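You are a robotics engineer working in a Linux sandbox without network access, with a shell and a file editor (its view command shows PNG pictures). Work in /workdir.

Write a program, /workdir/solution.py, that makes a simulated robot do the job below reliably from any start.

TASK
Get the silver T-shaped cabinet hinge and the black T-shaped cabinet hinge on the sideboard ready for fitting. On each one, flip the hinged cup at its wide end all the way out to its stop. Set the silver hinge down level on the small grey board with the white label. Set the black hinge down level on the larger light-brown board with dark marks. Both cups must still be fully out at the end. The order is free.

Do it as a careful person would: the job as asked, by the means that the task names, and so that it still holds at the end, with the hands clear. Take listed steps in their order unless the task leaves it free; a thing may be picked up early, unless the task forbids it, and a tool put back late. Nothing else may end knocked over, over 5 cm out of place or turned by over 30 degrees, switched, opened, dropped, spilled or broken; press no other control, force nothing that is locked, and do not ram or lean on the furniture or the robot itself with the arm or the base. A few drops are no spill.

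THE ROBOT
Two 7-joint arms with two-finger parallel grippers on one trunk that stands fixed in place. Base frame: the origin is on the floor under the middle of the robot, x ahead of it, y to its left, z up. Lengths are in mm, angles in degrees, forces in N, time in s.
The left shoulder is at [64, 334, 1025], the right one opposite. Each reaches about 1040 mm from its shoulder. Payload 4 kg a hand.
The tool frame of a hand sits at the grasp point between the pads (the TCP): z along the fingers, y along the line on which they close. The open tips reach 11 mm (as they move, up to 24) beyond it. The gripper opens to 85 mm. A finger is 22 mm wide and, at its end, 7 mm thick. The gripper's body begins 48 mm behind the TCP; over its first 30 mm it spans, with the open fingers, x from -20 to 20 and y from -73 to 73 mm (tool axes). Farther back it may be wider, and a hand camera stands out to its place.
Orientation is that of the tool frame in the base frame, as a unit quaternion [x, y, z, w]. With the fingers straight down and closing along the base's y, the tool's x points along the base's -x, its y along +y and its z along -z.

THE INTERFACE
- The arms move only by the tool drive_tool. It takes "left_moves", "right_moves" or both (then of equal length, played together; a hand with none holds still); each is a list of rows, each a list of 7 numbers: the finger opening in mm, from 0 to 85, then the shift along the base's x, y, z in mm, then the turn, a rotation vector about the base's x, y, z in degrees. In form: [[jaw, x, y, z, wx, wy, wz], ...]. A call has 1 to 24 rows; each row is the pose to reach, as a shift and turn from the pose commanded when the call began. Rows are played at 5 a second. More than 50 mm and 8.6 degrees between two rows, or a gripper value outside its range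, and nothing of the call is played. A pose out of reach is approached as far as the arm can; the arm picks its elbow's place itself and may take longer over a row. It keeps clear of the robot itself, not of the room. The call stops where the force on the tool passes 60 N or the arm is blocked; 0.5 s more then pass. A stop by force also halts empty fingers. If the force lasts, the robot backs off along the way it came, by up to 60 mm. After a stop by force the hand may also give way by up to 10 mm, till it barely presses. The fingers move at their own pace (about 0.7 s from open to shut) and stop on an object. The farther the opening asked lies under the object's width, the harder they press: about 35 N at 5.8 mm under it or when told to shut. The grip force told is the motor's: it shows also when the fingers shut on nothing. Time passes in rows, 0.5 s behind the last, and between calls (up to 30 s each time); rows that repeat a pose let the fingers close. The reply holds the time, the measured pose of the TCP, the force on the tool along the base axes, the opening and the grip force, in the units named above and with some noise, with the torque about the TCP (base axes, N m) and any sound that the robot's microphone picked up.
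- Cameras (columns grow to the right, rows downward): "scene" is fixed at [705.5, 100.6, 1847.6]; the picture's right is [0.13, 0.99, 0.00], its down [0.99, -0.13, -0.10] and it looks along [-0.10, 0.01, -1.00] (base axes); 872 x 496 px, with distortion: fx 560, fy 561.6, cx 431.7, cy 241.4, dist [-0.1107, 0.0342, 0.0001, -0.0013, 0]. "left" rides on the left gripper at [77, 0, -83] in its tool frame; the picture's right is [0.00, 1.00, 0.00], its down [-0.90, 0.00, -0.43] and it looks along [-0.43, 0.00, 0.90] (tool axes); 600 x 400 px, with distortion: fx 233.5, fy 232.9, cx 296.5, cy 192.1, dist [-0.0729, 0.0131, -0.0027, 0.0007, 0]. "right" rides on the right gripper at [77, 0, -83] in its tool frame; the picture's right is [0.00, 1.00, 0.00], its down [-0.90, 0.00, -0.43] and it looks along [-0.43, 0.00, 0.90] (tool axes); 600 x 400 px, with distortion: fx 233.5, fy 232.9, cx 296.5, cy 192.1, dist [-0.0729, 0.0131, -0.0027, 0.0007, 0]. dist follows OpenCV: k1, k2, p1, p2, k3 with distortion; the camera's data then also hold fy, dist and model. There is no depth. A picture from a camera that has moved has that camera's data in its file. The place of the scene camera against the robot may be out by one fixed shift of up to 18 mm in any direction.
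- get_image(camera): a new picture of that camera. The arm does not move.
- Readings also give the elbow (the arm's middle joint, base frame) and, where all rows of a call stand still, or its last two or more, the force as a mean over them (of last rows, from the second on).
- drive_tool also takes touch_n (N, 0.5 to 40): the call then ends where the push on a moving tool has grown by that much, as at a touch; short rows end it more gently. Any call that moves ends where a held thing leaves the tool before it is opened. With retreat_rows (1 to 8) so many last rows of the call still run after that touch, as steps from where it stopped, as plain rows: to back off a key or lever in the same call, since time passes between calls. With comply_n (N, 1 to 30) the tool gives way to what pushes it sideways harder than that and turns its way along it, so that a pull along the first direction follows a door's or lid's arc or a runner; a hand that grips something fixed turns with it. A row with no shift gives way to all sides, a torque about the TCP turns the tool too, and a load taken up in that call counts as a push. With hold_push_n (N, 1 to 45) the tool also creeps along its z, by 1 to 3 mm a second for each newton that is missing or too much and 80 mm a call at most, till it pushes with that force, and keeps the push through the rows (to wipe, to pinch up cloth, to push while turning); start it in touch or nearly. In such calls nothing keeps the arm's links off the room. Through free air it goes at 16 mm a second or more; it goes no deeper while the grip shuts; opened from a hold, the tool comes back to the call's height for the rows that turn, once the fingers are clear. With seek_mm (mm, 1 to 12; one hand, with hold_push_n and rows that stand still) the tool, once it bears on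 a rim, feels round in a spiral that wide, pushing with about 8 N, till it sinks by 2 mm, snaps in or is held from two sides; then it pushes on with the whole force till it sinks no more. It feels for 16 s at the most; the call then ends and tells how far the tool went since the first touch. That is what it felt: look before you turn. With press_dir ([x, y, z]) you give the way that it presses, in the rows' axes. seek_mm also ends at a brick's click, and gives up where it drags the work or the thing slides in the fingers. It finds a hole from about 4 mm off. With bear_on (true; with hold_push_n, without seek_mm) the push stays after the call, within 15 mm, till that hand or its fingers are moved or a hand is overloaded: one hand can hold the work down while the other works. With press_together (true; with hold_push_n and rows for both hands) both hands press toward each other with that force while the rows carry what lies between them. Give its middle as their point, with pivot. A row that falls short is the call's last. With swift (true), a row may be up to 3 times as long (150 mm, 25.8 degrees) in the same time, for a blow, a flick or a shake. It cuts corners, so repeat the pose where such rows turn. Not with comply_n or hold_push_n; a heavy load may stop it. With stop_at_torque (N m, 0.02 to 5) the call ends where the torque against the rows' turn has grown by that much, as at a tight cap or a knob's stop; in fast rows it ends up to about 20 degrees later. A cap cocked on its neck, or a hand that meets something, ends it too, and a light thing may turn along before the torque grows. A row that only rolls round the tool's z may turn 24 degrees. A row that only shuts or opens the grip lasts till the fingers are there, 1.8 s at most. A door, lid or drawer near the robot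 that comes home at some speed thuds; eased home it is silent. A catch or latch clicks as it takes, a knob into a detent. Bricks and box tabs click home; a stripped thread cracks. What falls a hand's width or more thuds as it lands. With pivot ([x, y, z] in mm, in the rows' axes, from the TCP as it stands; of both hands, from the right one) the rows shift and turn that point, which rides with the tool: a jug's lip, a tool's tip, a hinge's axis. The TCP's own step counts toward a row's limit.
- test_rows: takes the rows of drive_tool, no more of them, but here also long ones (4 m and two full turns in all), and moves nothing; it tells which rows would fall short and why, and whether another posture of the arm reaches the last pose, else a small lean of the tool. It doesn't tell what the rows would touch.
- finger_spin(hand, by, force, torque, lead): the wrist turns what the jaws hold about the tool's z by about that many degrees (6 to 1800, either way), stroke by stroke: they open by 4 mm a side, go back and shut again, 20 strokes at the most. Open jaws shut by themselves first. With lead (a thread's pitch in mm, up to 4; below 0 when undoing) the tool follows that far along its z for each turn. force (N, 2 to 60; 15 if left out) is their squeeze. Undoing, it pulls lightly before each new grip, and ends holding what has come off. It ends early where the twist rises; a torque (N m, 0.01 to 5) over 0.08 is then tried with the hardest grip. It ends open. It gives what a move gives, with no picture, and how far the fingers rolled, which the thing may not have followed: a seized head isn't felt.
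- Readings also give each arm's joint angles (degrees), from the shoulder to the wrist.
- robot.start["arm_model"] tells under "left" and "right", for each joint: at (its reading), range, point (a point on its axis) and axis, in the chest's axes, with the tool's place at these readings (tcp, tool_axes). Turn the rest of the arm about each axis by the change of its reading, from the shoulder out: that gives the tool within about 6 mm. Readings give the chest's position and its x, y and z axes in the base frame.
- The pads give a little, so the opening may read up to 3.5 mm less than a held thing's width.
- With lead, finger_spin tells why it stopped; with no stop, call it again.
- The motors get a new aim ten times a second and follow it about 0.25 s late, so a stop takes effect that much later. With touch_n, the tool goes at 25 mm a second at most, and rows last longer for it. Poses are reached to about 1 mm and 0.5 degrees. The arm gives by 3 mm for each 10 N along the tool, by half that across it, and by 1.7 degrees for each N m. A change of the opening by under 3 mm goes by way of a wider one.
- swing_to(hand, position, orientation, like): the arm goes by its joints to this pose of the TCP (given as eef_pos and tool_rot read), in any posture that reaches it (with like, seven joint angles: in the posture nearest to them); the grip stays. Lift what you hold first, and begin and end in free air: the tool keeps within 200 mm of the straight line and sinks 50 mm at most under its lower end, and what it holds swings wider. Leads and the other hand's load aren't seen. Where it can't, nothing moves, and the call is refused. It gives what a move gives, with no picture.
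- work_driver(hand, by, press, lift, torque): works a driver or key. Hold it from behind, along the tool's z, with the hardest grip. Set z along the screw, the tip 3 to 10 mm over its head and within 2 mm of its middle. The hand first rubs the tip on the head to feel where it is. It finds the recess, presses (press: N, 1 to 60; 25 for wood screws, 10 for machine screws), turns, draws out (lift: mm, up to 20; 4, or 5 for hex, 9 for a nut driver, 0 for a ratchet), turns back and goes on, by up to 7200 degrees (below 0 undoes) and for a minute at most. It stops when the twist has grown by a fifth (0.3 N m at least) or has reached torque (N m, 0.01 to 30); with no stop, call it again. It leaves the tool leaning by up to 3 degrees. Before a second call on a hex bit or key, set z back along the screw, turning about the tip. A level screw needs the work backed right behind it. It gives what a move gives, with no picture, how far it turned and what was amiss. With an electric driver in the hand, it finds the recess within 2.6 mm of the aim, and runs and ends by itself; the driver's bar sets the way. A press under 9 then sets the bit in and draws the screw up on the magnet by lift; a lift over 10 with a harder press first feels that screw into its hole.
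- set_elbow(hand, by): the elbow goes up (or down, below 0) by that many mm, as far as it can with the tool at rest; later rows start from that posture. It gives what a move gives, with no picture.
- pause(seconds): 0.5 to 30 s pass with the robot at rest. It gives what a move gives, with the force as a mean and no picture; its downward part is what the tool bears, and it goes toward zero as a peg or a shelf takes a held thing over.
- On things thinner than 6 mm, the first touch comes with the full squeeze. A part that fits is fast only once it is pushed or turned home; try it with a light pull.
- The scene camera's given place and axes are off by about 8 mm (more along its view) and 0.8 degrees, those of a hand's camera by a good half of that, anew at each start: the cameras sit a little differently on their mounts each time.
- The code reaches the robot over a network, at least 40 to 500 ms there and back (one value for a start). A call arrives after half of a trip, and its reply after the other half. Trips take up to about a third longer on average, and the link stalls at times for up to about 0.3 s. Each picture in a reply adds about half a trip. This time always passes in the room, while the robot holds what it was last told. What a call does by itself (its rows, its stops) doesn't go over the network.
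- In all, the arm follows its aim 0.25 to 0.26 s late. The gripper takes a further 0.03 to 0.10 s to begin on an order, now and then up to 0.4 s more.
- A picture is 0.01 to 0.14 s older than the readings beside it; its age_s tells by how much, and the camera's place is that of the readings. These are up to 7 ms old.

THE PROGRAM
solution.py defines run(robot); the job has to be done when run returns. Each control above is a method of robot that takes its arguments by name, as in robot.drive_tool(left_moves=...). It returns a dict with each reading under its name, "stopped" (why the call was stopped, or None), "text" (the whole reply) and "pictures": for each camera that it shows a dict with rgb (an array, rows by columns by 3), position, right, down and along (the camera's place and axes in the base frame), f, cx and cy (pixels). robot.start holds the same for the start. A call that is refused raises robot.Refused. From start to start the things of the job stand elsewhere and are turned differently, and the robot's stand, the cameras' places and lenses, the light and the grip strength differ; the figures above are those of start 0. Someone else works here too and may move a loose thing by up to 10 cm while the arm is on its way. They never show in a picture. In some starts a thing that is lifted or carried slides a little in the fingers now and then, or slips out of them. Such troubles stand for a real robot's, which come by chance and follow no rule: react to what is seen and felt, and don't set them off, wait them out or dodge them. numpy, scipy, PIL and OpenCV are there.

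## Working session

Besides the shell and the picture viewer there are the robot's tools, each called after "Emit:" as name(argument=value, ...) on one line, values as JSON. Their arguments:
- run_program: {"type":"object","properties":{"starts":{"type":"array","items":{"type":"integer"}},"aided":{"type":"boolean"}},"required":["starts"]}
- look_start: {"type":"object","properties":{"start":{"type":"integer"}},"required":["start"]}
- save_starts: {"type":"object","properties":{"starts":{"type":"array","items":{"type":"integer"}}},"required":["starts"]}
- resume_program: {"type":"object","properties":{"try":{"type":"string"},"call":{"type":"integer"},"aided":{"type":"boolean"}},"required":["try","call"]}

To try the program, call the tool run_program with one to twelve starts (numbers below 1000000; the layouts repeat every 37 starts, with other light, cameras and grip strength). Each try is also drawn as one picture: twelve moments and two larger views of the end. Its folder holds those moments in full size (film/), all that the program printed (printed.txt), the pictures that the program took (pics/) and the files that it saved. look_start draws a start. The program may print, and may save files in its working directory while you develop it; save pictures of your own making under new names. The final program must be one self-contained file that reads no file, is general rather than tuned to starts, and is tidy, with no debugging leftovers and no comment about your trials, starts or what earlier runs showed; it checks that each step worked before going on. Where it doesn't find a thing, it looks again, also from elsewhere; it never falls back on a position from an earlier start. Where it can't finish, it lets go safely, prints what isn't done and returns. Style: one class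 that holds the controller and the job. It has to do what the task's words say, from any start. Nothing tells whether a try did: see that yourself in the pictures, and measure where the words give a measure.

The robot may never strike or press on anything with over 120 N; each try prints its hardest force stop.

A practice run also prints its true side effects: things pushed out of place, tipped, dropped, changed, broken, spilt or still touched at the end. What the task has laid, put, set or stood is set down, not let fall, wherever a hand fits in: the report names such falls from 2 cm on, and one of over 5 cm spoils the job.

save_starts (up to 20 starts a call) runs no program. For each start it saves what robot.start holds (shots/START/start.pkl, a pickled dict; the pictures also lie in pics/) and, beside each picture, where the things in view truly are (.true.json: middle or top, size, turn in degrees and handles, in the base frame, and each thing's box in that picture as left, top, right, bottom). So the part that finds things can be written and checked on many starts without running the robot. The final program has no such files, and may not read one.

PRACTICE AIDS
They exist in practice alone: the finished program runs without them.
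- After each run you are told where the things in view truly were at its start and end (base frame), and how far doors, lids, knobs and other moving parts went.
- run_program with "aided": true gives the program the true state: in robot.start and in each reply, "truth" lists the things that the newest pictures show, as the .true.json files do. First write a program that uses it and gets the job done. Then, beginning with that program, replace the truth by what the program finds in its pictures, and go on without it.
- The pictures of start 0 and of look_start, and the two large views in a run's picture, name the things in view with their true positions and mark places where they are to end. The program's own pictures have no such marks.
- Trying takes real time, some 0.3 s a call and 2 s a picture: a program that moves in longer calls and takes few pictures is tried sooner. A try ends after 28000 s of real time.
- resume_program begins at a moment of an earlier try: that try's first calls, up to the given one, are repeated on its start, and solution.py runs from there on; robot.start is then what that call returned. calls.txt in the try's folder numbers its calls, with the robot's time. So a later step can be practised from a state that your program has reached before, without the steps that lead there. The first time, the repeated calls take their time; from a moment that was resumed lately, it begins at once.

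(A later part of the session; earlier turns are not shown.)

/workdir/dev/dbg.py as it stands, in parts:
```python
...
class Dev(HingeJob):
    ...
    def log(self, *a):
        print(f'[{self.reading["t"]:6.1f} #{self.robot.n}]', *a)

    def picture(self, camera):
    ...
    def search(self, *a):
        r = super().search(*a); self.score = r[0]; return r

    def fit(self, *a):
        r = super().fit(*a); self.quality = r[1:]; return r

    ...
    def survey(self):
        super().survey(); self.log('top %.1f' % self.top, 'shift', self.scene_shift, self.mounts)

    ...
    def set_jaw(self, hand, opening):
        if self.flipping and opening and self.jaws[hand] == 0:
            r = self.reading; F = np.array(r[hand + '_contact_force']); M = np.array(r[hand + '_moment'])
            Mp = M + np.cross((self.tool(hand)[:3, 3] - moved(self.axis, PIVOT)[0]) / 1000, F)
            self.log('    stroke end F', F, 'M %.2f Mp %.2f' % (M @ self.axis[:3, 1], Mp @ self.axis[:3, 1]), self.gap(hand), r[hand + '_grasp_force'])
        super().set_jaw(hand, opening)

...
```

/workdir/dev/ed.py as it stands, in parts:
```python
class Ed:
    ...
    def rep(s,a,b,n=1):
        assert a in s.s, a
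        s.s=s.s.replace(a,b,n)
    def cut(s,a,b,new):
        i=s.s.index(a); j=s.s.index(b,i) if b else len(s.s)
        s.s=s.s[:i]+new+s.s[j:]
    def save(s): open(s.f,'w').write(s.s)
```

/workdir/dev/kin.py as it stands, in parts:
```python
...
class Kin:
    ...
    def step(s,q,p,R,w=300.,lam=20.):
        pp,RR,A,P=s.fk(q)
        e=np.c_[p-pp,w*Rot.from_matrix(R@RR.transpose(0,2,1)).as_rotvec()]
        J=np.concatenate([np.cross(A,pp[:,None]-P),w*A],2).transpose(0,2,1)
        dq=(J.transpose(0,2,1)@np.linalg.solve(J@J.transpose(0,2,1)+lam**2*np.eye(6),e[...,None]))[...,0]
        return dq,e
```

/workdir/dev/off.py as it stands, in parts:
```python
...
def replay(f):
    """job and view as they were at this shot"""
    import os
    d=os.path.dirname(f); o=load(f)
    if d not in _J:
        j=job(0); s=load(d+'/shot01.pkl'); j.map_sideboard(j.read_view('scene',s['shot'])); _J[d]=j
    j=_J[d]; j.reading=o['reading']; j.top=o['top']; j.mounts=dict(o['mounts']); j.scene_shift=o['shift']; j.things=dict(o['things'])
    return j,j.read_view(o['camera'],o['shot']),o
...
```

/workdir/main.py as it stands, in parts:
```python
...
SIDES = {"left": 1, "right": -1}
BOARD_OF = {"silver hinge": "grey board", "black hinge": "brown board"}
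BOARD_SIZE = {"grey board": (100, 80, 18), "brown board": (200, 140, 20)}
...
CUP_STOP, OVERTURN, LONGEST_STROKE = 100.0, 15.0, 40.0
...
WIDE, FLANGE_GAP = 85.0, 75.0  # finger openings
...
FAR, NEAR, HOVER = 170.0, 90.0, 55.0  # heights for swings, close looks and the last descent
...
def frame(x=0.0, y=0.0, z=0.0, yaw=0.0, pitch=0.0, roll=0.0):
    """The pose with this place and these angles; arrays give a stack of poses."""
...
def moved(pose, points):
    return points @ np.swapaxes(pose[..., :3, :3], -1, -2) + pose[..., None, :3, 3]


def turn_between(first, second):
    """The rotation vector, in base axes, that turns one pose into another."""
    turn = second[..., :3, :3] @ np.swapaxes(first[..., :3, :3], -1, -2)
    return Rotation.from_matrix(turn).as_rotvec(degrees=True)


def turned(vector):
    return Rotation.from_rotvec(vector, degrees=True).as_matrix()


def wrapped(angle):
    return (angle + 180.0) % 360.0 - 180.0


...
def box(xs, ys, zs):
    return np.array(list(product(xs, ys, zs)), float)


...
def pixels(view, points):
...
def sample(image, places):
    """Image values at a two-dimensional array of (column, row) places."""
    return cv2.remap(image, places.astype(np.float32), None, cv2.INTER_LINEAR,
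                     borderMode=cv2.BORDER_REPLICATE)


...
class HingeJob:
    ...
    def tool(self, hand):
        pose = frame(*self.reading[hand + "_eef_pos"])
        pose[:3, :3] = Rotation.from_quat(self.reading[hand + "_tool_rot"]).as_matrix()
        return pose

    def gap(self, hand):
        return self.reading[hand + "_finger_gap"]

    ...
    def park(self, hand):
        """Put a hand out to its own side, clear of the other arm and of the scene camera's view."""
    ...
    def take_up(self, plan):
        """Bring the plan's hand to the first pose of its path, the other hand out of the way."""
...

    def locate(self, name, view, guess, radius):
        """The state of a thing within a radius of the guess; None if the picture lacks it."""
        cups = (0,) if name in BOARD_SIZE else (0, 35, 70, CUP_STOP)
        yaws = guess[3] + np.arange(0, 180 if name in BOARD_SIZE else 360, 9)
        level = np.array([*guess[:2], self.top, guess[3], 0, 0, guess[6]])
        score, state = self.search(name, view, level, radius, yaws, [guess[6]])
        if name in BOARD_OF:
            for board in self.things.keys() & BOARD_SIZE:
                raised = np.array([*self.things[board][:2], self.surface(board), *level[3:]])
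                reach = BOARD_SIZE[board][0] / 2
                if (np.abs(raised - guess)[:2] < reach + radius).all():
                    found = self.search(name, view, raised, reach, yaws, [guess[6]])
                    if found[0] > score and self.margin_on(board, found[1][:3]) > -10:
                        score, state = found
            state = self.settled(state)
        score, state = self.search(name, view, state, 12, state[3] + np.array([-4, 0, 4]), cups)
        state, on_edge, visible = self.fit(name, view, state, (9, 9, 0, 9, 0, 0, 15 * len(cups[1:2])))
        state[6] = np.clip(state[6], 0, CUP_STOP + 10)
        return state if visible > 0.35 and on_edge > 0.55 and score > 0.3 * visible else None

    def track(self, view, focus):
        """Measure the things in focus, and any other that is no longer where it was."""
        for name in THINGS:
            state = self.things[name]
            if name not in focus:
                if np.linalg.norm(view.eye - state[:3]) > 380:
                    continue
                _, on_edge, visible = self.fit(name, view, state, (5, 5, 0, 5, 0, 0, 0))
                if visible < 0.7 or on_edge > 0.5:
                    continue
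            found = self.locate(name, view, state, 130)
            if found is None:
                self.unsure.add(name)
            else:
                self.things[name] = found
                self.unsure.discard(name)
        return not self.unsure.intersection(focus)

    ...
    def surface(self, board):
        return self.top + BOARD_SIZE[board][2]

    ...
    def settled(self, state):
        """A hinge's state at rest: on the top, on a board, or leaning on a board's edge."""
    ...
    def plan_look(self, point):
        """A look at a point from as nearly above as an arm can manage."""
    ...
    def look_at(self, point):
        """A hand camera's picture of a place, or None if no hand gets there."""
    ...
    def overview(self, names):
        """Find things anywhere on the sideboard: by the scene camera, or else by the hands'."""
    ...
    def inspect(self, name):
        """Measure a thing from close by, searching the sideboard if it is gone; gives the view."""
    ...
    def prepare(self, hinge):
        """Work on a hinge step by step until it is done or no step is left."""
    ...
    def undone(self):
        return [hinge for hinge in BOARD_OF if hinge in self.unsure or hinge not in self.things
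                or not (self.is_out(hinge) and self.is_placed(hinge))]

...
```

```bash
cd /workdir && sed -n 900,1400p main.py; echo ------; cat dev/dbg.py; echo ------; cat dev/off.py; cat dev/mk.sh; cat dev/t11.py
```

```text
        if self.is_out(hinge):
            plan = self.plan_carry(hinge, state, self.board_goals(hinge))
        else:
            plan = self.plan_flip(hinge, state)
        self.things[hinge] = real
        return plan

    # Looking

    def look_at(self, point):
        """A hand camera's picture of a place, or None if no hand gets there."""
        for _ in range(4):
            plan = self.plan_look(point)
            if plan is None:
                break
            if self.take_up(plan):
                view = self.picture(plan.hand)
                self.failures.add((plan.hand, plan.key))  # the next look comes from elsewhere
                if plan.hand in self.mounts:
                    return view
        return None

    def overview(self, names):
        """Find things anywhere on the sideboard: by the scene camera, or else by the hands'."""
        for hand in SIDES:
            self.park(hand)
        view, missing = self.picture("scene"), list(names)
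        first = self.bare is None
        if first:
            self.map_sideboard(view)
        top = self.map_points()[~self.beyond]
        low, high = top.min(0), top.max(0)
        places = [np.array([x, y, self.top]) for x in np.linspace(low[0] + 170, high[0] - 170, 2)
                  for y in np.arange(high[1] - 150, max(low[1], -600), -280)]
        for place in [None, *places]:
            if place is not None:
                view = self.look_at(place)
            middle, radius = ((low + high) / 2, (high - low)[:2] / 2 + 30) if place is None else (place, 200)
            for name in missing[:] if view else ():
                cup = self.things[name][6] if name in self.things else 0
                found = self.locate(name, view, np.array([*middle, 0, 0, 0, cup]), radius)
                if found is not None:
                    self.things[name] = found
                    missing.remove(name)
            if not missing:
                return
        raise RuntimeError(f"the {missing[0]} cannot be found")

    def inspect(self, name):
        """Measure a thing from close by, searching the sideboard if it is gone; gives the view."""
        for attempt in range(4):
            if attempt == 2:
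                self.overview([name])
            view = self.look_at(self.things[name][:3])
            if view and self.track(view, [name]):
                return view
        raise RuntimeError(f"the {name} cannot be made out")

    def survey(self):
        """Find the things, measure the height of the top and align the map with the hands."""
        self.overview(THINGS)
        known = np.zeros(MAP_SHAPE, np.uint8)
        for name, state in self.things.items():
            self.stamp(known, np.vstack(solids_of(name, state)), 1)
        self.clutter[cv2.dilate(known, self.disc(16)) > 0] = 0
        self.clutter = cv2.morphologyEx(self.clutter, cv2.MORPH_OPEN, self.disc(4))
        rough, levels = dict(self.things), []
        for name in THINGS:
            view = self.inspect(name)
            if name in BOARD_SIZE:
                self.things[name] = self.fit(name, view, self.things[name], (30, 30, 30, 9, 0, 0, 0))[0]
                levels.append(self.things[name][2])
                self.top = np.mean(levels)
                for state in self.things.values():
                    state[2] = self.top
        self.scene_shift[:2] = np.median([self.things[n] - rough[n] for n in THINGS], axis=0)[:2]

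    def look_closely(self, hand, *names):
        """Measure things from where the hand is. True if each is about where it was thought."""
        before = dict(self.things)
        view = self.picture(hand)
        if hand not in self.mounts:
            self.unsure.update(names)
            return False
        self.track(view, names)
        changes = np.array([self.things[name] - before[name] for name in THINGS])
        return (not self.unsure.intersection(names) and np.abs(changes[:, :3]).max() < 12
                and np.abs(wrapped(2 * changes[:, 3])).max() < 24)

    # The job

    def is_out(self, hinge):
        return hinge in self.at_stop and self.things[hinge][6] > CUP_STOP - 14

    def is_placed(self, hinge):
        state, board = self.things[hinge], BOARD_OF[hinge]
        return bool(self.margin_on(board, state[:3]) > 27 and abs(state[2] - self.surface(board)) < 3)

    def approach(self, hinge, plan):
        """Bring a hand close over a hinge. True if the plan still holds after a look from there."""
        if not self.take_up(plan):
            return False
        if not self.drive(plan.hand, plan.path[1]):
            self.failures.add((plan.hand, plan.key))
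            return False
        return self.look_closely(plan.hand, hinge)

    def grasp(self, plan, pose, width):
        """Feel the way down to a pose and close the fingers. True if they hold that width."""
        if self.drive(plan.hand, pose, pace=5, touch_n=5):
            self.set_jaw(plan.hand, 0)
            if self.grips(plan.hand, width):
                return True
        self.failures.add((plan.hand, plan.key))
        return False

    def withdraw(self, hand, opening, look, *names):
        """Let go, back off upward and look at what has been done."""
        self.set_jaw(hand, opening)
        self.drive(hand, frame(z=HOVER - 15) @ self.tool(hand), pace=20)
        self.jaws[hand] = WIDE
        self.drive(hand, look)
        self.look_closely(hand, *names)

    def flip(self, hinge, plan):
        if not self.approach(hinge, plan):
            return
        hand, state = plan.hand, self.things[hinge]
        base = frame(*state[:6])
        strokes = base @ flange_strokes(state[6], plan.tilt, plan.facing)
        self.jaws[hand] = FLANGE_GAP
        self.drive(hand, frame(z=HOVER) @ strokes[0, 0])
        for number, stroke in enumerate(strokes):
            if number:
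                self.set_jaw(hand, FLANGE_GAP)
            if not self.grasp(plan, stroke[0], FLANGE_WIDTH):
                break
            if not (self.drive(hand, *stroke[1:]) and self.grips(hand, FLANGE_WIDTH)):
                self.failures.add((hand, plan.key))
                break
            state[6] += (CUP_STOP - state[6]) / (len(strokes) - number)
        else:
            self.at_stop.add(hinge)
        self.withdraw(hand, FLANGE_GAP, plan.path[-1], hinge)

    def bring(self, hinge, plan, goal):
        """Carry the held hinge to over a goal. True if it got there."""
        start = self.things[hinge]
        route = self.route(self.heights(80, hinge), start, goal)
        arrived = self.drive(plan.hand, *route @ plan.way.grip, pace=25, twist=6)
        pose = self.tool(plan.hand) @ np.linalg.inv(plan.way.grip)
        midway = (start[3] + goal[3]) / 2
        yaw = midway + wrapped(heading(pose[:3, 0]) - midway)
        self.things[hinge] = np.array([*pose[:3, 3], yaw, 0, 0, start[6]])
        return arrived and self.grips(plan.hand, BAR_WIDTH)

    def carry(self, hinge, plan):
        hand, way, board, goal = plan.hand, plan.way, BOARD_OF[hinge], plan.goal.copy()
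        spot = self.things[board]
        if not self.approach(hinge, plan):
            return
        base = frame(*self.things[hinge][:6]) @ way.swivel
        self.jaws[hand] = way.gap
        self.drive(hand, frame(z=HOVER) @ base @ way.grip)
        if self.grasp(plan, base @ way.grip, BAR_WIDTH):
            yaw = goal[3] - plan.turn
            start = np.array([*base[:3, 3], yaw + wrapped(heading(base[:3, 0]) - yaw), 0, 0,
                              self.things[hinge][6]])
            self.things[hinge] = start
            arrived = self.bring(hinge, plan, goal)
            if arrived and goal[2] > self.top:
                found = self.locate(board, self.picture(hand), spot, 130)
                if found is None:
                    self.unsure.add(board)
                    arrived = False
                elif np.linalg.norm(found[:2] - spot[:2]) > 3:
                    self.things[board] = found
                    goal[:2] += found[:2] - spot[:2]
                    arrived = self.bring(hinge, plan, goal)
            if not arrived and self.grips(hand, BAR_WIDTH):
                self.failures.add((hand, plan.key))
                self.bring(hinge, plan, start)
            self.things[hinge] = self.settled(self.things[hinge])
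            if self.grips(hand, BAR_WIDTH):
                self.set_down(hand, frame(*self.things[hinge][:4]) @ way.grip)
            else:
                self.at_stop.discard(hinge)
                self.drive(hand, frame(z=25) @ self.tool(hand))
        look = frame(*self.things[hinge][:4]) @ look_from(way.attitude, NEAR)
        self.withdraw(hand, way.gap, look, hinge, *[board] * self.is_placed(hinge))

    def set_down(self, hand, pose):
        """Lower a held hinge to the pose, and on until it bears on what is under it."""
        if self.drive(hand, frame(z=9) @ pose, pace=4, touch_n=8):
            self.drive(hand, frame(z=-6) @ pose, pace=1.2, touch_n=8)

    def prepare(self, hinge):
        """Work on a hinge step by step until it is done or no step is left."""
        for _ in range(12):
            for name in (hinge, BOARD_OF[hinge]):
                if name in self.unsure:
                    self.inspect(name)
            if self.is_out(hinge) and self.is_placed(hinge):
                return
            plan = self.plan_next(hinge, self.things[hinge]) or self.plan_detour(hinge)
            if plan is None:
                return
            (self.carry if hasattr(plan, "goal") else self.flip)(hinge, plan)

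    def undone(self):
        return [hinge for hinge in BOARD_OF if hinge in self.unsure or hinge not in self.things
                or not (self.is_out(hinge) and self.is_placed(hinge))]

    def run(self):
        self.survey()
        for _ in range(3):
            for hinge in self.undone():
                self.prepare(hinge)
            for hinge in BOARD_OF:
                self.track(self.inspect(hinge), [BOARD_OF[hinge]])
            if not self.undone():
                break
        for hand in SIDES:
            self.park(hand)
        for hinge in self.undone():
            print(f"Not done: the {hinge}.")


def run(robot):
    HingeJob(robot).run()
------


# ---- development wrapper ----
import pickle, time, traceback
np.set_printoptions(precision=1, suppress=True, linewidth=200)


def true_states(things, known):
    out = {}
    cups = [t for t in things if t['name'] == 'cup hinge cup']
    for t in things:
        c = np.array(t['centre'], float)
        if t['name'] == 'board coupon': out['grey board'] = np.array([c[0], c[1], c[2] - 9, t['yaw'], 0, 0, 0.])
        if t['name'] == 'rough beech front': out['brown board'] = np.array([c[0], c[1], c[2] - 10, t['yaw'], 0, 0, 0.])
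    hs = [t for t in things if t['name'] == 'cup hinge']
    for k, t in enumerate(hs):
        c = np.array(t['centre'], float); a = np.radians(t['yaw'])
        cu = [u for u in cups if np.linalg.norm(np.array(u['pivot']) - c) < 47]
        st = np.array([c[0] - 13 * np.cos(a), c[1] - 13 * np.sin(a), c[2] - 7, t['yaw'], t['tilt'], 0, cu[0]['now'] if cu else np.nan])
        n = list(BOARD_OF)[k] if len(hs) == 2 else min(BOARD_OF, key=lambda n: np.linalg.norm(known[n][:2] - c[:2]) if n in known else 1e9)
        out[n] = st
    return out


class Spy:
    def __init__(self, robot):
        self._r = robot; self.start = robot.start; self.Refused = robot.Refused; self.last_shot = None; self.n = 0

    def __getattr__(self, name):
        f = getattr(self._r, name)
        def call(**kw):
            self.n += 1
            try:
                o = f(**kw)
            except self._r.Refused as e:
                print(f'   !! #{self.n} {name} refused: {str(e)[:200]}'); raise
            if name == 'get_image': self.last_shot = o
            elif name == 'test_rows':
                if 'fall short' in o['text']: print(f'   !! #{self.n} test_rows:', o['text'][:300].replace('\n', ' '))
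            else:
                extra = [l for l in o['text'].split('\n') if l and not l.startswith(('left_', 'right_', 'chest', 't:'))]
                odd = [l for l in extra if any(w in l for w in ('reach', 'sound', 'thud', 'left the', 'slip', 'blocked'))]
                if (o['stopped'] and 'as much as was asked' not in o['stopped']) or odd:
                    print(f'   !! #{self.n} {name} t={o["t"]}', o['stopped'], odd)
            return o
        return call


class Dev(HingeJob):
    shots = 0
    truth = {}

    def log(self, *a):
        print(f'[{self.reading["t"]:6.1f} #{self.robot.n}]', *a)

    def picture(self, camera):
        view = super().picture(camera)
        o = self.robot.last_shot; shot = dict(o['pictures'][camera])
        self.truth = true_states(o.get('truth') or [], self.things)
        shot['rgb'] = cv2.imencode('.png', shot['rgb'])[1]
        self.shots += 1
        pickle.dump(dict(camera=camera, shot=shot, truth=self.truth, things={k: v.copy() for k, v in self.things.items()}, top=self.top,
                         mounts=dict(self.mounts), shift=self.scene_shift.copy(), call=self.robot.n,
                         reading={k: v for k, v in self.reading.items() if k not in ('pictures', 'truth')}), open(f'shot{self.shots:02d}.pkl', 'wb'))
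        return view

    def search(self, *a):
        r = super().search(*a); self.score = r[0]; return r

    def fit(self, *a):
        r = super().fit(*a); self.quality = r[1:]; return r

    def locate(self, name, view, *a, **k):
        r = super().locate(name, view, *a, **k)
        e = ''
        if name in self.truth:
            t = self.truth[name]
            e = f'true {t}'
            if r is not None:
                d = r - t; d[3] = wrapped(d[3]) if name in BOARD_OF else wrapped(2 * d[3]) / 2
                loc = turned([0, 0, -t[3]]) @ d[:3]
                e += f' err {loc} {d[3]:.1f} cup {d[6]:.0f}' + ('  ????' if np.abs(loc).max() > 5 and view.gripper else '')
        self.log(f'  shot{self.shots} {name}: {r} s={self.score:.2f} e={self.quality[0]:.2f} v={self.quality[1]:.2f}', e)
        return r

    def survey(self):
        super().survey(); self.log('top %.1f' % self.top, 'shift', self.scene_shift, self.mounts)

    def flip(self, hinge, plan):
        self.log('FLIP', hinge, plan.hand, plan.tilt, plan.facing, plan.joints); self.axis = frame(*self.things[hinge][:6])
        self.flipping = True; super().flip(hinge, plan); self.flipping = False

    flipping = False

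    def set_jaw(self, hand, opening):
        if self.flipping and opening and self.jaws[hand] == 0:
            r = self.reading; F = np.array(r[hand + '_contact_force']); M = np.array(r[hand + '_moment'])
            Mp = M + np.cross((self.tool(hand)[:3, 3] - moved(self.axis, PIVOT)[0]) / 1000, F)
            self.log('    stroke end F', F, 'M %.2f Mp %.2f' % (M @ self.axis[:3, 1], Mp @ self.axis[:3, 1]), self.gap(hand), r[hand + '_grasp_force'])
        super().set_jaw(hand, opening)

    def carry(self, hinge, plan):
        w = plan.way
        self.log('CARRY', hinge, plan.hand, 'to', plan.goal[:4], 'tilt %.0f fac %.0f gap %.0f skew %.0f turn %.0f' % (
            np.degrees(np.arcsin(-w.grip[0, 2])), np.sign(w.grip[0, 0]), w.gap, heading(w.swivel[:3, 0]), plan.turn), plan.joints)
        super().carry(hinge, plan)

    def grasp(self, plan, pose, width):
        r = super().grasp(plan, pose, width)
        if not r or width < 30: self.log('    grasp', r, self.gap(plan.hand), self.reading[plan.hand + '_grasp_force'], 'off', (self.tool(plan.hand) - pose)[:3, 3], self.reading['stopped'])
        return r

    def set_down(self, hand, pose):
        r = super().set_down(hand, pose)
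        self.log('    set down: off', (self.tool(hand) - pose)[:3, 3], self.reading[hand + '_contact_force'], self.gap(hand), self.reading['stopped'])
        return r

    def swing(self, hand, pose, joints):
        t = self.reading['t']; r = super().swing(hand, pose, joints)
        d = np.abs(np.array(self.reading[hand + '_joint angles']) - joints).max()
        if not r or d > 25: self.log('    swing', hand, r, pose[:3, 3], 'joints off %.0f' % d, '%.1fs' % (self.reading['t'] - t))
        return r


def run(robot):
    t0 = time.time(); job = Dev(Spy(robot))
    try:
        job.run()
    except Exception:
        print(traceback.format_exc())
    job.log('END real %.0f cpu %.0f' % (time.time() - t0, time.process_time()), job.things)
------
import sys,pickle,json,time; sys.path.insert(0,'.')
import main
from main import *
np.set_printoptions(precision=2,suppress=True,linewidth=200)
class R:
    class Refused(Exception): pass
def job(i):
    r=R(); r.start=pickle.load(open(f'shots/{i}/start.pkl','rb')); return HingeJob(r)
def states(things):
    out={}
    hs=[t for t in things if t['name']=='cup hinge']
    cups=[t for t in things if t['name']=='cup hinge cup']
    for t in things:
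        c=t['centre']
        if t['name']=='board coupon': out['grey board']=np.array([c[0],c[1],c[2]-9,t['yaw'],0,0,0.])
        if t['name']=='rough beech front': out['brown board']=np.array([c[0],c[1],c[2]-10,t['yaw'],0,0,0.])
    for n,t,cu in zip(('silver hinge','black hinge'),hs,cups):
        c=np.array(t['centre']); a=np.radians(t['yaw'])
        out[n]=np.array([c[0]-13*np.cos(a),c[1]-13*np.sin(a),c[2]-7,t['yaw'],0,0,cu['now']])
    return out
def truth(i): return states(json.load(open(f'shots/{i}/pics/000_scene.true.json'))['things'])
def draw(img,view,name,state,col=(0,255,0),s=1):
    so=solids_of(name,state); w,d=outline(view,so,2.0)
    for p in pixels(view,w@np.vstack(so)): cv2.circle(img,(int((p[0]+.5)*s*16),int((p[1]+.5)*s*16)),8,col,-1,cv2.LINE_AA,4)
def load(f):
    o=pickle.load(open(f,'rb')); o['shot']['rgb']=cv2.imdecode(o['shot']['rgb'],1); return o
def grid(ims,c):
    while len(ims)%c: ims.append(ims[0]*0)
    return np.vstack([np.hstack(ims[k:k+c]) for k in range(0,len(ims),c)])
_J={}
def replay(f):
    """job and view as they were at this shot"""
    import os
    d=os.path.dirname(f); o=load(f)
    if d not in _J:
        j=job(0); s=load(d+'/shot01.pkl'); j.map_sideboard(j.read_view('scene',s['shot'])); _J[d]=j
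    j=_J[d]; j.reading=o['reading']; j.top=o['top']; j.mounts=dict(o['mounts']); j.scene_shift=o['shift']; j.things=dict(o['things'])
    return j,j.read_view(o['camera'],o['shot']),o
def crop(o,v,p,half=100,S=3,img=None):
    img=o['shot']['rgb'][...,::-1] if img is None else img
    c=pixels(v,np.array([p]))[0].astype(int)
    im=cv2.copyMakeBorder(img,400,400,400,400,0)[c[1]+400-half:c[1]+400+half,c[0]+400-half:c[0]+400+half]
    return cv2.resize(im,None,fx=S,fy=S,interpolation=cv2.INTER_CUBIC)
#!/bin/sh
cat /workdir/main.py /workdir/dev/dbg.py > /workdir/solution.py
from dev.off import *
import glob,sys
# quality at the true state for all hinge sightings
def inside(v,n,st):
    P=moved(frame(*st[:6]),box(np.linspace(-30,40,15),(-3,0,3),(13.5,)))
    return np.median(sample(v.tint,pixels(v,P)[None])[0],0)
for f in sorted(glob.glob('runs/008_start0/shot*.pkl')):
    j,v,o=replay(f); j.things.update(o['truth'])
    for n in BOARD_OF:
        if n not in o['truth']: continue
        t=o['truth'][n]
        if np.isnan(t[6]) or (o['camera']!='scene' and np.linalg.norm(v.eye-t[:3])>330): continue
        j.things['silver hinge']=j.things['silver hinge'] if 'silver hinge' in o['truth'] else np.zeros(7)
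        j.things['black hinge']=j.things['black hinge'] if 'black hinge' in o['truth'] else np.zeros(7)
        sc,st=j.search(n,v,t,130,t[3]+np.arange(0,360,9),[t[6]])
        st2,oe,vis=j.fit(n,v,t,(9,9,0,9,0,0,15))
        if vis<.6: continue
        d=turned([0,0,-t[3]])@(st2-t)[:3]
        sight=turned([0,0,-t[3]])@(v.eye-t[:3])
        print(f[-10:-4],o['camera'][:1],n[:5],'z%d c%3d'%(t[2],t[6]),'sight',sight.round(),'s %.2f off %4.1f %4.0f'%(sc,np.linalg.norm((st-t)[:2]),wrapped(st[3]-t[3])),'e %.2f v %.2f'%(oe,vis),d[:2],'%.1f %.0f'%(st2[3]-t[3],st2[6]-t[6]),inside(v,n,t))
```

```bash
cd /workdir && ls runs runs/008_start0 | head -100 && head -60 runs/008_start0/printed.txt | cut -c1-230
```

```text
runs:
002_start0
003_start0
004_start0
005_start0
006_start0
007_start0
008_start0

runs/008_start0:
calls.txt
film
film.png
pics
printed.txt
shot01.pkl
shot02.pkl
shot03.pkl
shot04.pkl
shot05.pkl
shot06.pkl
shot07.pkl
shot08.pkl
shot09.pkl
shot10.pkl
shot11.pkl
shot12.pkl
shot13.pkl
shot14.pkl
shot15.pkl
shot16.pkl
shot17.pkl
shot18.pkl
shot19.pkl
shot20.pkl
shot21.pkl
shot22.pkl
shot23.pkl
shot24.pkl
shot25.pkl
shot26.pkl
shot27.pkl
shot28.pkl
shot29.pkl
shot30.pkl
shot31.pkl
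shot32.pkl
shot33.pkl
shot34.pkl
shot35.pkl
shot36.pkl
shot37.pkl
shot38.pkl
shot39.pkl
shot40.pkl
shot41.pkl
shot42.pkl
shot43.pkl
shot44.pkl
shot45.pkl
shot46.pkl
shot47.pkl
shot48.pkl
shot49.pkl
shot50.pkl
shot51.pkl
shot52.pkl
shot53.pkl
shot54.pkl
shot55.pkl
shot56.pkl
shot57.pkl
shot58.pkl
shot59.pkl
shot60.pkl
shot61.pkl
shot62.pkl
solution.py
[  16.6 #3]   shot1 grey board: [662.6  45.8 920.  130.5   0.    0.    0. ] s=1.15 e=1.00 v=1.00 true [663.  57. 920. -49.   0.   0.   0.] err [ 8.2 -7.6  0. ] -0.5 cup 0
[  16.6 #3]   shot1 brown board: [787.9 285.4 920.  143.5   0.    0.    0. ] s=1.09 e=0.98 v=1.00 true [785. 295. 920. -37.   0.   0.   0.] err [ 8.1 -5.9  0. ] 0.5 cup 0
[  16.6 #3]   shot1 silver hinge: [543.9 187.8 920.  341.1   0.    0.    0. ] s=1.07 e=1.00 v=1.00 true [545.7 197.2 920.  -19.    0.    0.   -0. ] err [ 1.3 -9.5  0. ] 0.1 cup 0
[  16.6 #3]   shot1 black hinge: [672.9 -97.6 920.  304.9   0.    0.    0. ] s=0.95 e=0.99 v=1.00 true [673.5 -85.4 920.  -55.    0.    0.   -0. ] err [ 9.6 -7.5  0. ] -0.1 cup 0
[  36.1 #7]   shot2 grey board: [663.6  56.8 920.  130.8   0.    0.    0. ] s=1.19 e=1.00 v=1.00 true [663.  57. 920. -49.   0.   0.   0.] err [0.6 0.3 0. ] -0.2 cup 0
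[  41.4 #11]   shot3 brown board: [785.9 294.8 920.9 143.4   0.    0.    0. ] s=1.05 e=1.00 v=1.00 true [785. 295. 920. -37.   0.   0.   0.] err [0.8 0.4 0.9] 0.4 cup 0
[  47.2 #15]   shot4 silver hinge: [545.9 197.4 920.5 341.5   0.    0.    0. ] s=1.01 e=1.00 v=1.00 true [545.7 197.2 920.  -19.    0.    0.   -0. ] err [0.1 0.2 0.5] 0.5 cup 0
[  61.4 #20]   shot5 black hinge: [672.  -84.9 920.5 304.5   0.    0.    0. ] s=0.96 e=0.94 v=1.00 true [673.5 -85.4 920.  -55.    0.    0.   -0. ] err [-1.2 -1.   0.5] -0.5 cup 0
[  61.4 #20] top 920.5 shift [-0.  10.3  0. ] {'left': array([-5.6,  2.8,  1.2,  0. ,  0.2, -0.2]), 'right': array([-1. ,  0.5, -1.2, -0.3,  0.1, -0.3])}
[  61.4 #20] FLIP silver hinge left -20 1 [17.1 18.3 -0.  76.1  0.  85.6  1.4]
[  77.5 #26]   shot6 silver hinge: [544.3 197.4 920.5 340.6   0.    0.    0. ] s=1.03 e=0.83 v=1.00 true [545.7 197.2 920.  -19.    0.    0.   -0. ] err [-1.4 -0.3  0.5] -0.4 cup 0
[  88.3 #30]     stroke end F [0.2 0.1 3.4] M -0.09 Mp -0.05 62.2 35.4
[  96.3 #34]     stroke end F [-0.1 -0.1  0.7] M -0.08 Mp -0.07 62.0 35.0
[ 103.9 #38]     stroke end F [0.9 0.2 0.9] M -0.08 Mp -0.06 62.0 33.9
[ 109.6 #43]   shot7 silver hinge: [543.2 197.9 920.5 339.8   0.    0.  107.9] s=0.77 e=0.77 v=1.00 true [544.9 196.7 920.  -21.    0.    0.  100. ] err [-2.   0.6  0.5] 0.8 cup 8
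[ 109.6 #43] CARRY silver hinge left to [663.4  56.8 938.5 310.7] tilt -15 fac 1 gap 42 skew 0 turn -29 [15.9  7.3 -0.6 92.4 -1.  65.4  4. ]
[ 119.4 #49]   shot8 silver hinge: [541.9 198.  920.5 339.5   0.    0.  108.2] s=0.82 e=0.88 v=1.00 true [544.9 196.7 920.  -21.    0.    0.  100. ] err [-3.2  0.2  0.5] 0.5 cup 8
[ 127.5 #52]     grasp True 17.1 34.6 off [-0.4  0.7  1.2] None
[ 132.8 #55]   shot9 grey board: [663.1  57.  920.5 130.6   0.    0.    0. ] s=0.60 e=1.00 v=0.51 true [663.  57. 920. -49.   0.   0.   0.] err [0.1 0.1 0.5] -0.4 cup 0
[ 138.5 #57]     set down: off [ 0.7 -0.4  1.2] [-0.2, 0.4, 0.8] 16.7 stopped in row 13 (left hand): the force on the tool changed by as much as was asked; the commanded pose now lies on the row's line, as far along as the tool go
[ 144.0 #62]   shot10 silver hinge: None s=0.40 e=0.54 v=1.00 true [666.5  53.8 938.  -49.    0.    0.  100. ]
[ 144.0 #62]   shot10 grey board: [663.7  56.3 920.5 130.7   0.    0.    0. ] s=0.90 e=1.00 v=0.89 true [663.  57. 920. -49.   0.   0.   0.] err [1.  0.1 0.5] -0.3 cup 0
[ 153.6 #67]   shot11 silver hinge: [641.9  35.3 938.5 310.9   0.    0.    0. ] s=0.43 e=0.60 v=1.00 true [666.5  53.8 938.  -49.    0.    0.  100. ] err [ -2.1 -30.7   0.5] -0.1 cup -100  ????
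[ 153.6 #67] CARRY silver hinge left to [560.  190.3 920.5 223.9] tilt -15 fac 1 gap 42 skew 0 turn -87 [25.7 30.1 -1.2 56.6 -5.1 79.5 22.7]
[ 161.8 #72]   shot12 silver hinge: None s=0.44 e=0.43 v=1.00 true [666.5  53.8 938.  -49.    0.    0.  100. ]
[ 169.7 #77]   shot13 silver hinge: [674.  -85.6 920.5 664.9   0.    0.    0. ] s=0.54 e=0.90 v=1.00 true [666.5  53.8 938.  -49.    0.    0.  100. ] err [110.2 -85.8 -17.5] -6.1 cup -100  ????
[ 169.7 #77] CARRY silver hinge right to [500.  -49.7 920.5 858.7] tilt -30 fac 1 gap 42 skew 0 turn 194 [ 41.9  42.    9.4  44.3  23.8  93.8 -88.3]
   !! #80 test_rows: right hand would fall short: row 10, 11, 12, 13 (row 10: joint 6 at its end (1 is at the shoulder); short by 10.0 mm and 97.0 degrees; another posture of the arm reaches the last pose)
[ 185.3 #80] CARRY silver hinge right to [500.   30.3 920.5 835.2] tilt -30 fac 1 gap 42 skew 0 turn 170 [ 41.9  42.    9.4  44.3  23.8  93.8 -88.3]
[ 191.3 #85]   shot14 silver hinge: [673.1 -84.8 920.5 665.    0.    0.    0. ] s=0.67 e=0.90 v=1.00 true [666.5  53.8 938.  -49.    0.    0.  100. ] err [109.  -86.  -17.5] -6.0 cup -100  ????
[ 200.1 #88]     grasp True 16.9 34.5 off [ 0.3  0.3 -0. ] None
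[ 214.0 #92]     set down: off [0.2 0.3 0.2] [0.5, -0.6, -0.6] 16.9 stopped in row 13 (right hand): the force on the tool changed by as much as was asked; the commanded pose now lies on the row's line, as far along as the tool got
[ 219.7 #97]   shot15 silver hinge: [500.8  29.6 920.5 835.5   0.    0.    0. ] s=0.65 e=0.90 v=1.00 true [666.5  53.8 938.  -49.    0.    0.  100. ] err [ -90.4 -140.8  -17.5] 164.5 cup -100  ????
[ 219.7 #97] FLIP silver hinge right -20 1 [43.5 29.9  0.5 58.2 -0.2 91.9 72.4]
[ 230.7 #103]   shot16 silver hinge: [500.5  29.7 920.5 835.6   0.    0.    0. ] s=0.54 e=0.91 v=1.00 true [666.5  53.8 938.  -49.    0.    0.  100. ] err [ -90.7 -141.1  -17.5] 164.6 cup -100  ????
[ 241.6 #107]     stroke end F [ 0.2 -0.4  0.9] M -0.07 Mp -0.07 61.8 34.6
[ 249.3 #111]     stroke end F [-1.   0.3  0.5] M -0.08 Mp -0.07 61.9 34.8
[ 257.5 #115]     stroke end F [1.  0.8 2.2] M -0.22 Mp -0.23 62.1 34.7
[ 263.2 #120]   shot17 silver hinge: [500.6  31.5 920.5 833.    0.    0.  103.8] s=0.51 e=0.92 v=1.00 true [666.5  53.8 938.  -49.    0.    0.  100. ] err [ -91.9 -139.8  -17.5] 162.0 cup 4  ????
[ 263.2 #120] CARRY silver hinge left to [663.7  56.3 938.5 850.7] tilt 15 fac -1 gap 42 skew 0 turn 18 [30.3 14.4 -3.  83.5 -8.  69.8 35.8]
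[ 282.9 #127]   shot18 silver hinge: None s=0.60 e=0.53 v=1.00 true [666.5  53.8 938.  -49.    0.    0.  100. ]
[ 291.6 #132]   shot19 silver hinge: [501.   32.6 920.5 832.9   0.    0.   99.8] s=0.55 e=0.92 v=1.00 true [666.5  53.8 938.  -49.    0.    0.  100. ] err [ -92.5 -138.8  -17.5] 161.9 cup -0  ????
[ 291.6 #132] CARRY silver hinge left to [663.7  56.3 938.5 850.7] tilt 15 fac -1 gap 42 skew 0 turn 18 [30.1 14.4 -3.  83.6 -8.1 69.8 36.1]
[ 301.1 #137]   shot20 silver hinge: None s=0.60 e=0.55 v=1.00 true [666.5  53.8 938.  -49.    0.    0.  100. ]
[ 307.9 #142]   shot21 silver hinge: None s=0.53 e=0.51 v=1.00 true [666.5  53.8 938.  -49.    0.    0.  100. ]
[ 316.1 #146]   shot22 silver hinge: [501.2  33.2 920.5 832.9   0.    0.  100.7] s=0.62 e=0.96 v=1.00 true [666.5  53.8 938.  -49.    0.    0.  100. ] err [ -92.8 -138.3  -17.5] 161.9 cup 1  ????
[ 316.1 #146] CARRY silver hinge left to [663.7  56.3 938.5 850.7] tilt 15 fac -1 gap 42 skew 0 turn 18 [30.  14.3 -3.  83.6 -8.1 69.8 36.2]
[ 326.9 #151]   shot23 silver hinge: None s=0.58 e=0.55 v=1.00 true [666.5  53.8 938.  -49.    0.    0.  100. ]
[ 335.7 #156]   shot24 silver hinge: [501.5  32.8 920.5 833.1   0.    0.  100.2] s=0.57 e=0.92 v=1.00 true [666.5  53.8 938.  -49.    0.    0.  100. ] err [ -92.3 -138.3  -17.5] 162.1 cup 0  ????
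[ 335.7 #156] CARRY silver hinge left to [663.7  56.3 938.5 850.7] tilt 15 fac -1 gap 42 skew 0 turn 18 [30.1 14.4 -3.  83.5 -8.1 69.8 35.9]
[ 345.0 #161]   shot25 silver hinge: None s=0.60 e=0.55 v=1.00 true [666.5  53.8 938.  -49.    0.    0.  100. ]
[ 358.5 #166]   shot26 black hinge: None s=0.20 e=0.36 v=1.00 true [500.1  33.  920.  113.    0.    0.  100. ]
[ 358.5 #166]   shot26 silver hinge: [500.2  33.7 920.5 833.    0.    0.   98.8] s=0.59 e=0.91 v=1.00 true [666.5  53.8 938.  -49.    0.    0.  100. ] err [ -93.9 -138.7  -17.5] 162.0 cup -1  ????
[ 358.5 #166] CARRY silver hinge left to [663.7  56.3 938.5 850.7] tilt 15 fac -1 gap 42 skew 0 turn 18 [30.  14.2 -3.  83.8 -8.1 69.7 36.1]
[ 373.6 #171]   shot27 silver hinge: [ 633.1   37.8  938.5 1031.3    0.     0.    97.7] s=0.61 e=0.56 v=1.00 true [666.5  53.8 938.  -49.    0.    0.  100. ] err [ -9.8 -35.7   0.5] 0.3 cup -2  ????
[ 373.6 #171] CARRY silver hinge left to [ 663.7   56.3  938.5 1030.7] tilt -15 fac 1 gap 42 skew 0 turn -1 [25.9 28.6 -1.3 59.  -5.  78.5 22.2]
[ 382.9 #177]   shot28 black hinge: None s=0.30 e=0.57 v=1.00 true [500.1  33.  920.  113.    0.    0.  100. ]
[ 382.9 #177]   shot28 silver hinge: [ 640.6   33.5  938.5 1031.5    0.     0.   105.5] s=0.52 e=0.64 v=1.00 true [666.5  53.8 938.  -49.    0.    0.  100. ] err [ -1.7 -32.8   0.5] 0.5 cup 6  ????
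[ 391.8 #179]     grasp False 42.4 0.0 off [-0.2 -1.   9.4] stopped in row 11 (left hand): the force on the tool changed by as much as was asked; the commanded pose now lies on the row's line, as far along as the tool got
[ 397.4 #184]   shot29 black hinge: None s=0.26 e=0.56 v=1.00 true [500.1  33.  920.  113.    0.    0.  100. ]
```

View /workdir/start0/pics/000_scene.png

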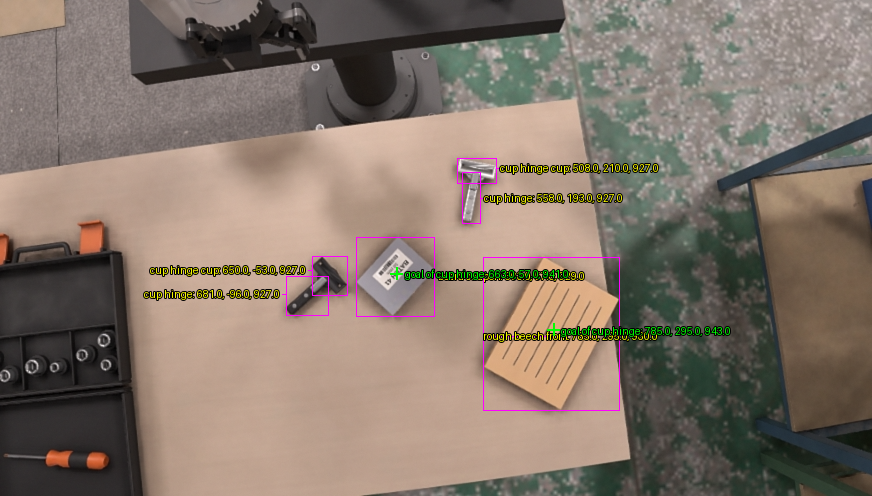

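```bash
cd /workdir && cat dev/ed.py && python3 - <<'EOF'
from dev.ed import Ed
e=Ed()
e.cut('    def locate(self, name, view, guess, radius):','    def track(self, view, focus):','''    def match(self, name, view, state):
        """How surely a thing is close to this state, and the state that fits it best there."""
        cups = (0,)
        if name in BOARD_OF:
            state, cups = self.settled(state), (0, 35, 70, CUP_STOP)
        score, state = self.search(name, view, state, 12, state[3] + np.array([-4, 0, 4]), cups)
        state, on_edge, visible = self.fit(name, view, state, (9, 9, 0, 9, 0, 0, 15 * len(cups[1:2])))
        if name in BOARD_OF:
            if not 15 < state[6] < CUP_STOP:  # the cup is at one of its ends
                state[6] = CUP_STOP * (state[6] > 15)
                state, on_edge, visible = self.fit(name, view, state, (9, 9, 0, 9, 0, 0, 0))
            bar = moved(frame(*state[:6]), box(np.linspace(-15, 40, 12), (-4, 4), (13,)))
            light = np.median(sample(view.tint, pixels(view, bar[None]))[..., 0])
            if light < -0.75 if name == "silver hinge" else light > -0.45:
                return 0.0, state
        state[3] = wrapped(state[3])
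        return on_edge * (visible > 0.35) * min(1, score / 0.3 / max(visible, 0.35)), state

    def locate(self, name, view, guess, radius):
        """The state of a thing within a radius of the guess; None if the picture lacks it."""
        areas = [(*guess[:2], self.top, radius)]
        for board in self.things.keys() & BOARD_SIZE if name in BOARD_OF else ():
            reach = BOARD_SIZE[board][0] / 2
            if (np.abs(self.things[board] - guess)[:2] < reach + radius).all():
                areas.append((*self.things[board][:2], self.surface(board), reach))
        yaws = guess[3] + np.arange(0, 180 if name in BOARD_SIZE else 360, 9)
        matches = [self.match(name, view, guess)]
        for *place, reach in areas if matches[0][0] < 0.88 else ():
            level = np.array([*place, 0, 0, 0, guess[6]])
            state = self.search(name, view, level, reach, yaws, [guess[6]])[1]
            matches.append(self.match(name, view, state))
        sureness, state = max(matches, key=lambda match: match[0])
        return state if sureness > 0.67 else None

''')
e.rep('''    def look_at(self, point):
        """A hand camera's picture of a place, or None if no hand gets there."""
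        for _ in range(4):
            plan = self.plan_look(point)
            if plan is None:
                break
            if self.take_up(plan):
                view = self.picture(plan.hand)
                self.failures.add((plan.hand, plan.key))  # the next look comes from elsewhere
                if plan.hand in self.mounts:
                    return view
        return None
''','''    def looks_at(self, point, count):
        """Hand camera pictures of a place, each from elsewhere than those before it."""
        for _ in range(count + 3):
            plan = self.plan_look(point) if count else None
            if plan is None:
                return
            if self.take_up(plan):
                view = self.picture(plan.hand)
                if plan.hand in self.mounts:
                    count -= 1
                    yield view
                self.failures.add((plan.hand, plan.key))
''')
e.rep('''                view = self.look_at(place)
''','''                view = next(self.looks_at(place, 1), None)
''')
e.rep('''        for attempt in range(4):
            if attempt == 2:
                self.overview([name])
            view = self.look_at(self.things[name][:3])
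            if view and self.track(view, [name]):
                return view
''','''        for lost in (False, True):
            if lost:
                self.overview([name])
            for view in self.looks_at(self.things[name][:3], 2):
                if self.track(view, [name]):
                    return view
''')
e.cut('    def run(self):\n        self.survey()','def run(robot):','''    def work(self):
        self.survey()
        for _ in range(3):
            for hinge in self.undone():
                self.prepare(hinge)
            for hinge in BOARD_OF:
                self.inspect(hinge)
            if not self.undone():
                return

    def clear_away(self, hand):
        """Set down whatever a hand still holds, and take the hand away."""
        if self.jaws[hand] == 0:
            self.drive(hand, frame(z=-80) @ self.tool(hand), pace=3, touch_n=8)
            self.set_jaw(hand, min(self.gap(hand) + 14, WIDE))
            self.drive(hand, frame(z=HOVER) @ self.tool(hand))
        self.park(hand)

    def run(self):
        for step, *details in [(self.work,), *product([self.clear_away], SIDES)]:
            try:
                step(*details)
            except (RuntimeError, self.robot.Refused) as trouble:
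                print(f"Trouble: {trouble}")
        for hinge in self.undone():
            print(f"Not done: the {hinge} is not seen on the {BOARD_OF[hinge]} with its cup out.")


''')
e.save()
s=open('dev/dbg.py').read()
s=s.replace('''    def locate(self, name, view, *a, **k):
        r = super().locate(name, view, *a, **k)
        e = \'\'''','''    def match(self, name, view, state):
        r = super().match(name, view, state); self.cands.append('%.2f(s%.2f v%.1f)' % (r[0], self.score, self.quality[1])); return r

    def locate(self, name, view, *a, **k):
        self.cands = []
        r = super().locate(name, view, *a, **k); bad = False
        e = \'\'''')
s=s.replace('''            e = f'true {t}'
''','''            bad = r is None
''')
s=s.replace('''                e += f' err {loc} {d[3]:.1f} cup {d[6]:.0f}' + ('  ????' if np.abs(loc).max() > 5 and view.gripper else '')
        self.log(f'  shot{self.shots} {name}: {r} s={self.score:.2f} e={self.quality[0]:.2f} v={self.quality[1]:.2f}', e)
''','''                e += f' err {loc} {d[3]:.1f} cup {d[6]:.0f}'; bad = np.abs(loc).max() > (6 if view.gripper else 35) or abs(d[3]) > 15
            if bad: e += f' ???? true {t}'
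        self.log(f'  shot{self.shots} {name}: {r if r is None else r[[0, 1, 2, 3, 6]]}', *self.cands, e)
        if bad and CRUTCH and not np.isnan(t[6]): r = t.copy(); r[4] = 0; r[2] += self.top - 920
''')
s=s.replace('''class Spy:''','''CRUTCH = True


class Spy:''')
s=s.replace('''    flipping = False

''','''    flipping = False

    def drive(self, hand, *poses, **k):
        if self.flipping and len(poses) == 8:
            a = self.tool(hand); n = 0; out = []
            while n < 8:
                if super().drive(hand, *poses[n:], stop_at_torque=0.12) or 'torque' not in (self.reading['stopped'] or ''): break
                done = np.linalg.norm(turn_between(a, self.tool(hand))); out.append('%.0f M %.2f' % (done, np.array(self.reading[hand + '_moment']) @ self.axis[:3, 1]))
                n = sum(np.linalg.norm(turn_between(a, p)) < done + 1 for p in poses)
                if n < 8: super().drive(hand, *poses[n:])
                break
            self.log('    torque stops', out)
            return True
        return super().drive(hand, *poses, **k)

''')
open('dev/dbg.py','w').write(s)
EOF
cat > dev/t12.py <<'EOF'
from dev.off import *
import glob,sys
# locate from the true guess, and from a shifted one, for all sightings
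rng=np.random.default_rng(0)
for f in sorted(sum([glob.glob(a) for a in sys.argv[1:]],[])):
    j,v,o=replay(f); j.things.update(o['truth'])
    for n in BOARD_OF:
        if n not in o['truth']: continue
        t=o['truth'][n]
        if np.isnan(t[6]) or (o['camera']!='scene' and np.linalg.norm(v.eye-t[:3])>330): continue
        for m in BOARD_OF:
            if m not in o['truth']: j.things[m]=np.zeros(7)
        su,st=j.match(n,v,t)
        g=t+np.r_[rng.uniform(-70,70,2),0,rng.uniform(-90,90),0,0,0]
        t0=time.time(); r=j.locate(n,v,g,130); t0=time.time()-t0
        d=turned([0,0,-t[3]])@(st-t)[:3]
        print(f[5:8],f[-6:-4],o['camera'][:1],n[:5],'z%d c%3d'%(t[2],t[6]),'sure %.2f'%su,d[:2],'%.1f %.0f'%(wrapped(st[3]-t[3]),st[6]-t[6]),'| wide',None if r is None else '%.1f'%np.linalg.norm((r-t)[:2]),'%.1fs'%t0)
EOF
python3 -m dev.t12 'runs/008_start0/shot*.pkl' | awk 'NR%2==0' | cut -c1-120
```

```text
class Ed:
    def __init__(s,f='/workdir/main.py'): s.f=f; s.s=open(f).read()
    def rep(s,a,b,n=1):
        assert a in s.s, a
        s.s=s.s.replace(a,b,n)
    def cut(s,a,b,new):
        i=s.s.index(a); j=s.s.index(b,i) if b else len(s.s)
        s.s=s.s[:i]+new+s.s[j:]
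    def save(s): open(s.f,'w').write(s.s)
008 01 s black z920 c  0 sure 0.97 [10.22 -7.45] -0.3 0 | wide 12.6 2.0s
008 02 l black z920 c  0 sure 0.98 [0.53 0.4 ] -0.2 0 | wide 0.7 2.8s
008 05 r black z920 c  0 sure 0.94 [-0.17 -1.05] -0.4 0 | wide 1.0 2.5s
008 06 l black z920 c  0 sure 0.00 [8.33 0.27] 4.0 100 | wide None 2.4s
008 07 l black z920 c  0 sure 0.00 [-5.19 -4.51] 0.0 100 | wide None 3.4s
008 09 l silve z955 c100 sure 0.00 [1.29 3.98] -2.6 -100 | wide None 2.9s
008 10 l silve z938 c100 sure 0.81 [0.72 0.28] -0.6 0 | wide 0.8 2.8s
008 11 l silve z938 c100 sure 0.82 [0.36 1.16] -1.4 -2 | wide 1.2 2.5s
008 12 l silve z938 c100 sure 0.90 [ 0.67 -0.37] 0.2 0 | wide 0.8 4.0s
008 13 l silve z938 c100 sure 0.84 [0.25 0.33] -0.8 -3 | wide 0.4 2.5s
008 14 r silve z938 c100 sure 0.00 [-6.12  3.12] 0.0 0 | wide None 2.5s
008 15 r silve z938 c100 sure 0.80 [-0.49 -2.64] -1.1 0 | wide 2.7 3.5s
008 16 r silve z938 c100 sure 0.78 [-1.63 -3.54] -1.8 0 | wide None 3.7s
008 17 r silve z938 c100 sure 0.72 [-1.16 -3.12] -0.9 0 | wide 3.5 3.1s
008 18 l silve z938 c100 sure 0.79 [-0.5 -1.8] -0.2 0 | wide 1.9 2.7s
008 19 l silve z938 c100 sure 0.90 [-0.61 -1.4 ] -0.7 0 | wide 16.3 4.4s
008 20 l silve z938 c100 sure 0.82 [-0.73 -2.03] -0.6 0 | wide 1.7 2.9s
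008 21 l black z920 c100 sure 0.98 [-1.32 -0.3 ] 0.4 0 | wide 1.3 2.7s
008 22 l black z920 c100 sure 1.00 [-0.05 -0.99] 0.3 0 | wide 1.0 1.8s
008 23 l black z920 c100 sure 0.95 [-0.59 -0.44] 0.2 -2 | wide 0.7 1.8s
008 24 l black z920 c100 sure 1.00 [-0.82 -1.02] 0.3 0 | wide 1.3 2.8s
008 25 l black z920 c100 sure 0.93 [-0.8  -0.31] 0.1 -2 | wide 0.9 1.8s
008 26 l black z920 c100 sure 0.98 [ 0.64 -0.24] 0.5 -2 | wide 0.7 2.6s
008 27 l black z920 c100 sure 0.94 [-0.49 -0.16] 0.2 -2 | wide 0.5 3.9s
008 28 l black z920 c100 sure 1.00 [-1.4  -2.96] -1.7 -3 | wide 3.3 3.1s
008 29 l black z920 c100 sure 0.00 [-1.37 -2.78] -0.9 0 | wide None 2.5s
008 30 l black z920 c100 sure 1.00 [-1.16 -1.79] -0.8 -3 | wide 2.0 1.3s
008 31 l black z920 c100 sure 0.00 [-14.    -3.11] -4.0 -100 | wide None 1.7s
008 32 l black z920 c100 sure 0.98 [-0.79 -1.4 ] -0.1 -3 | wide 1.6 3.0s
008 33 l black z920 c100 sure 0.93 [-1.16 -2.08] 0.0 -1 | wide 2.4 3.7s
008 34 l black z920 c100 sure 0.96 [-0.95 -2.14] -0.5 -3 | wide 2.4 2.6s
008 35 s black z920 c100 sure 0.95 [-0.19  1.12] -0.0 -3 | wide 1.1 2.4s
008 36 r black z920 c100 sure 0.97 [-0.22  0.9 ] 0.3 -1 | wide 0.9 2.5s
008 37 r black z920 c100 sure 0.97 [0.05 0.11] -0.2 -3 | wide 0.1 1.6s
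008 38 l black z920 c100 sure 0.98 [-0.57 -2.44] -1.3 -4 | wide None 2.4s
008 39 l black z920 c100 sure 0.97 [-0.14 -2.34] -0.0 -3 | wide 2.3 2.9s
008 40 l black z920 c100 sure 0.92 [ 0.15 -2.32] 0.4 0 | wide 2.3 2.9s
008 41 s black z920 c100 sure 0.95 [-0.16  1.12] 0.0 -3 | wide 1.1 2.1s
008 43 l black z920 c100 sure 0.97 [-1.36 -0.9 ] 0.1 -1 | wide 1.6 3.4s
008 52 l silve z938 c100 sure 0.84 [-0.51 -1.64] 0.0 0 | wide 1.7 2.7s
008 53 l silve z938 c100 sure 0.85 [-0.35 -1.9 ] -0.1 0 | wide 1.9 4.2s
008 54 l silve z938 c100 sure 0.86 [-0.1  -1.52] 0.3 0 | wide 1.5 2.7s
008 55 l silve z938 c100 sure 0.00 [15.37 -0.11] 0.0 -30 | wide None 4.0s
008 56 l black z940 c100 sure 0.95 [-0.35 -0.5 ] 0.2 0 | wide 0.6 3.1s
008 60 l silve z938 c100 sure 0.80 [-0.01  0.66] -1.2 -2 | wide 0.7 2.6s
```

```bash
cd /workdir && sh dev/mk.sh && python3 -c "import ast;ast.parse(open('solution.py').read())"
```

```text
(no output)
```

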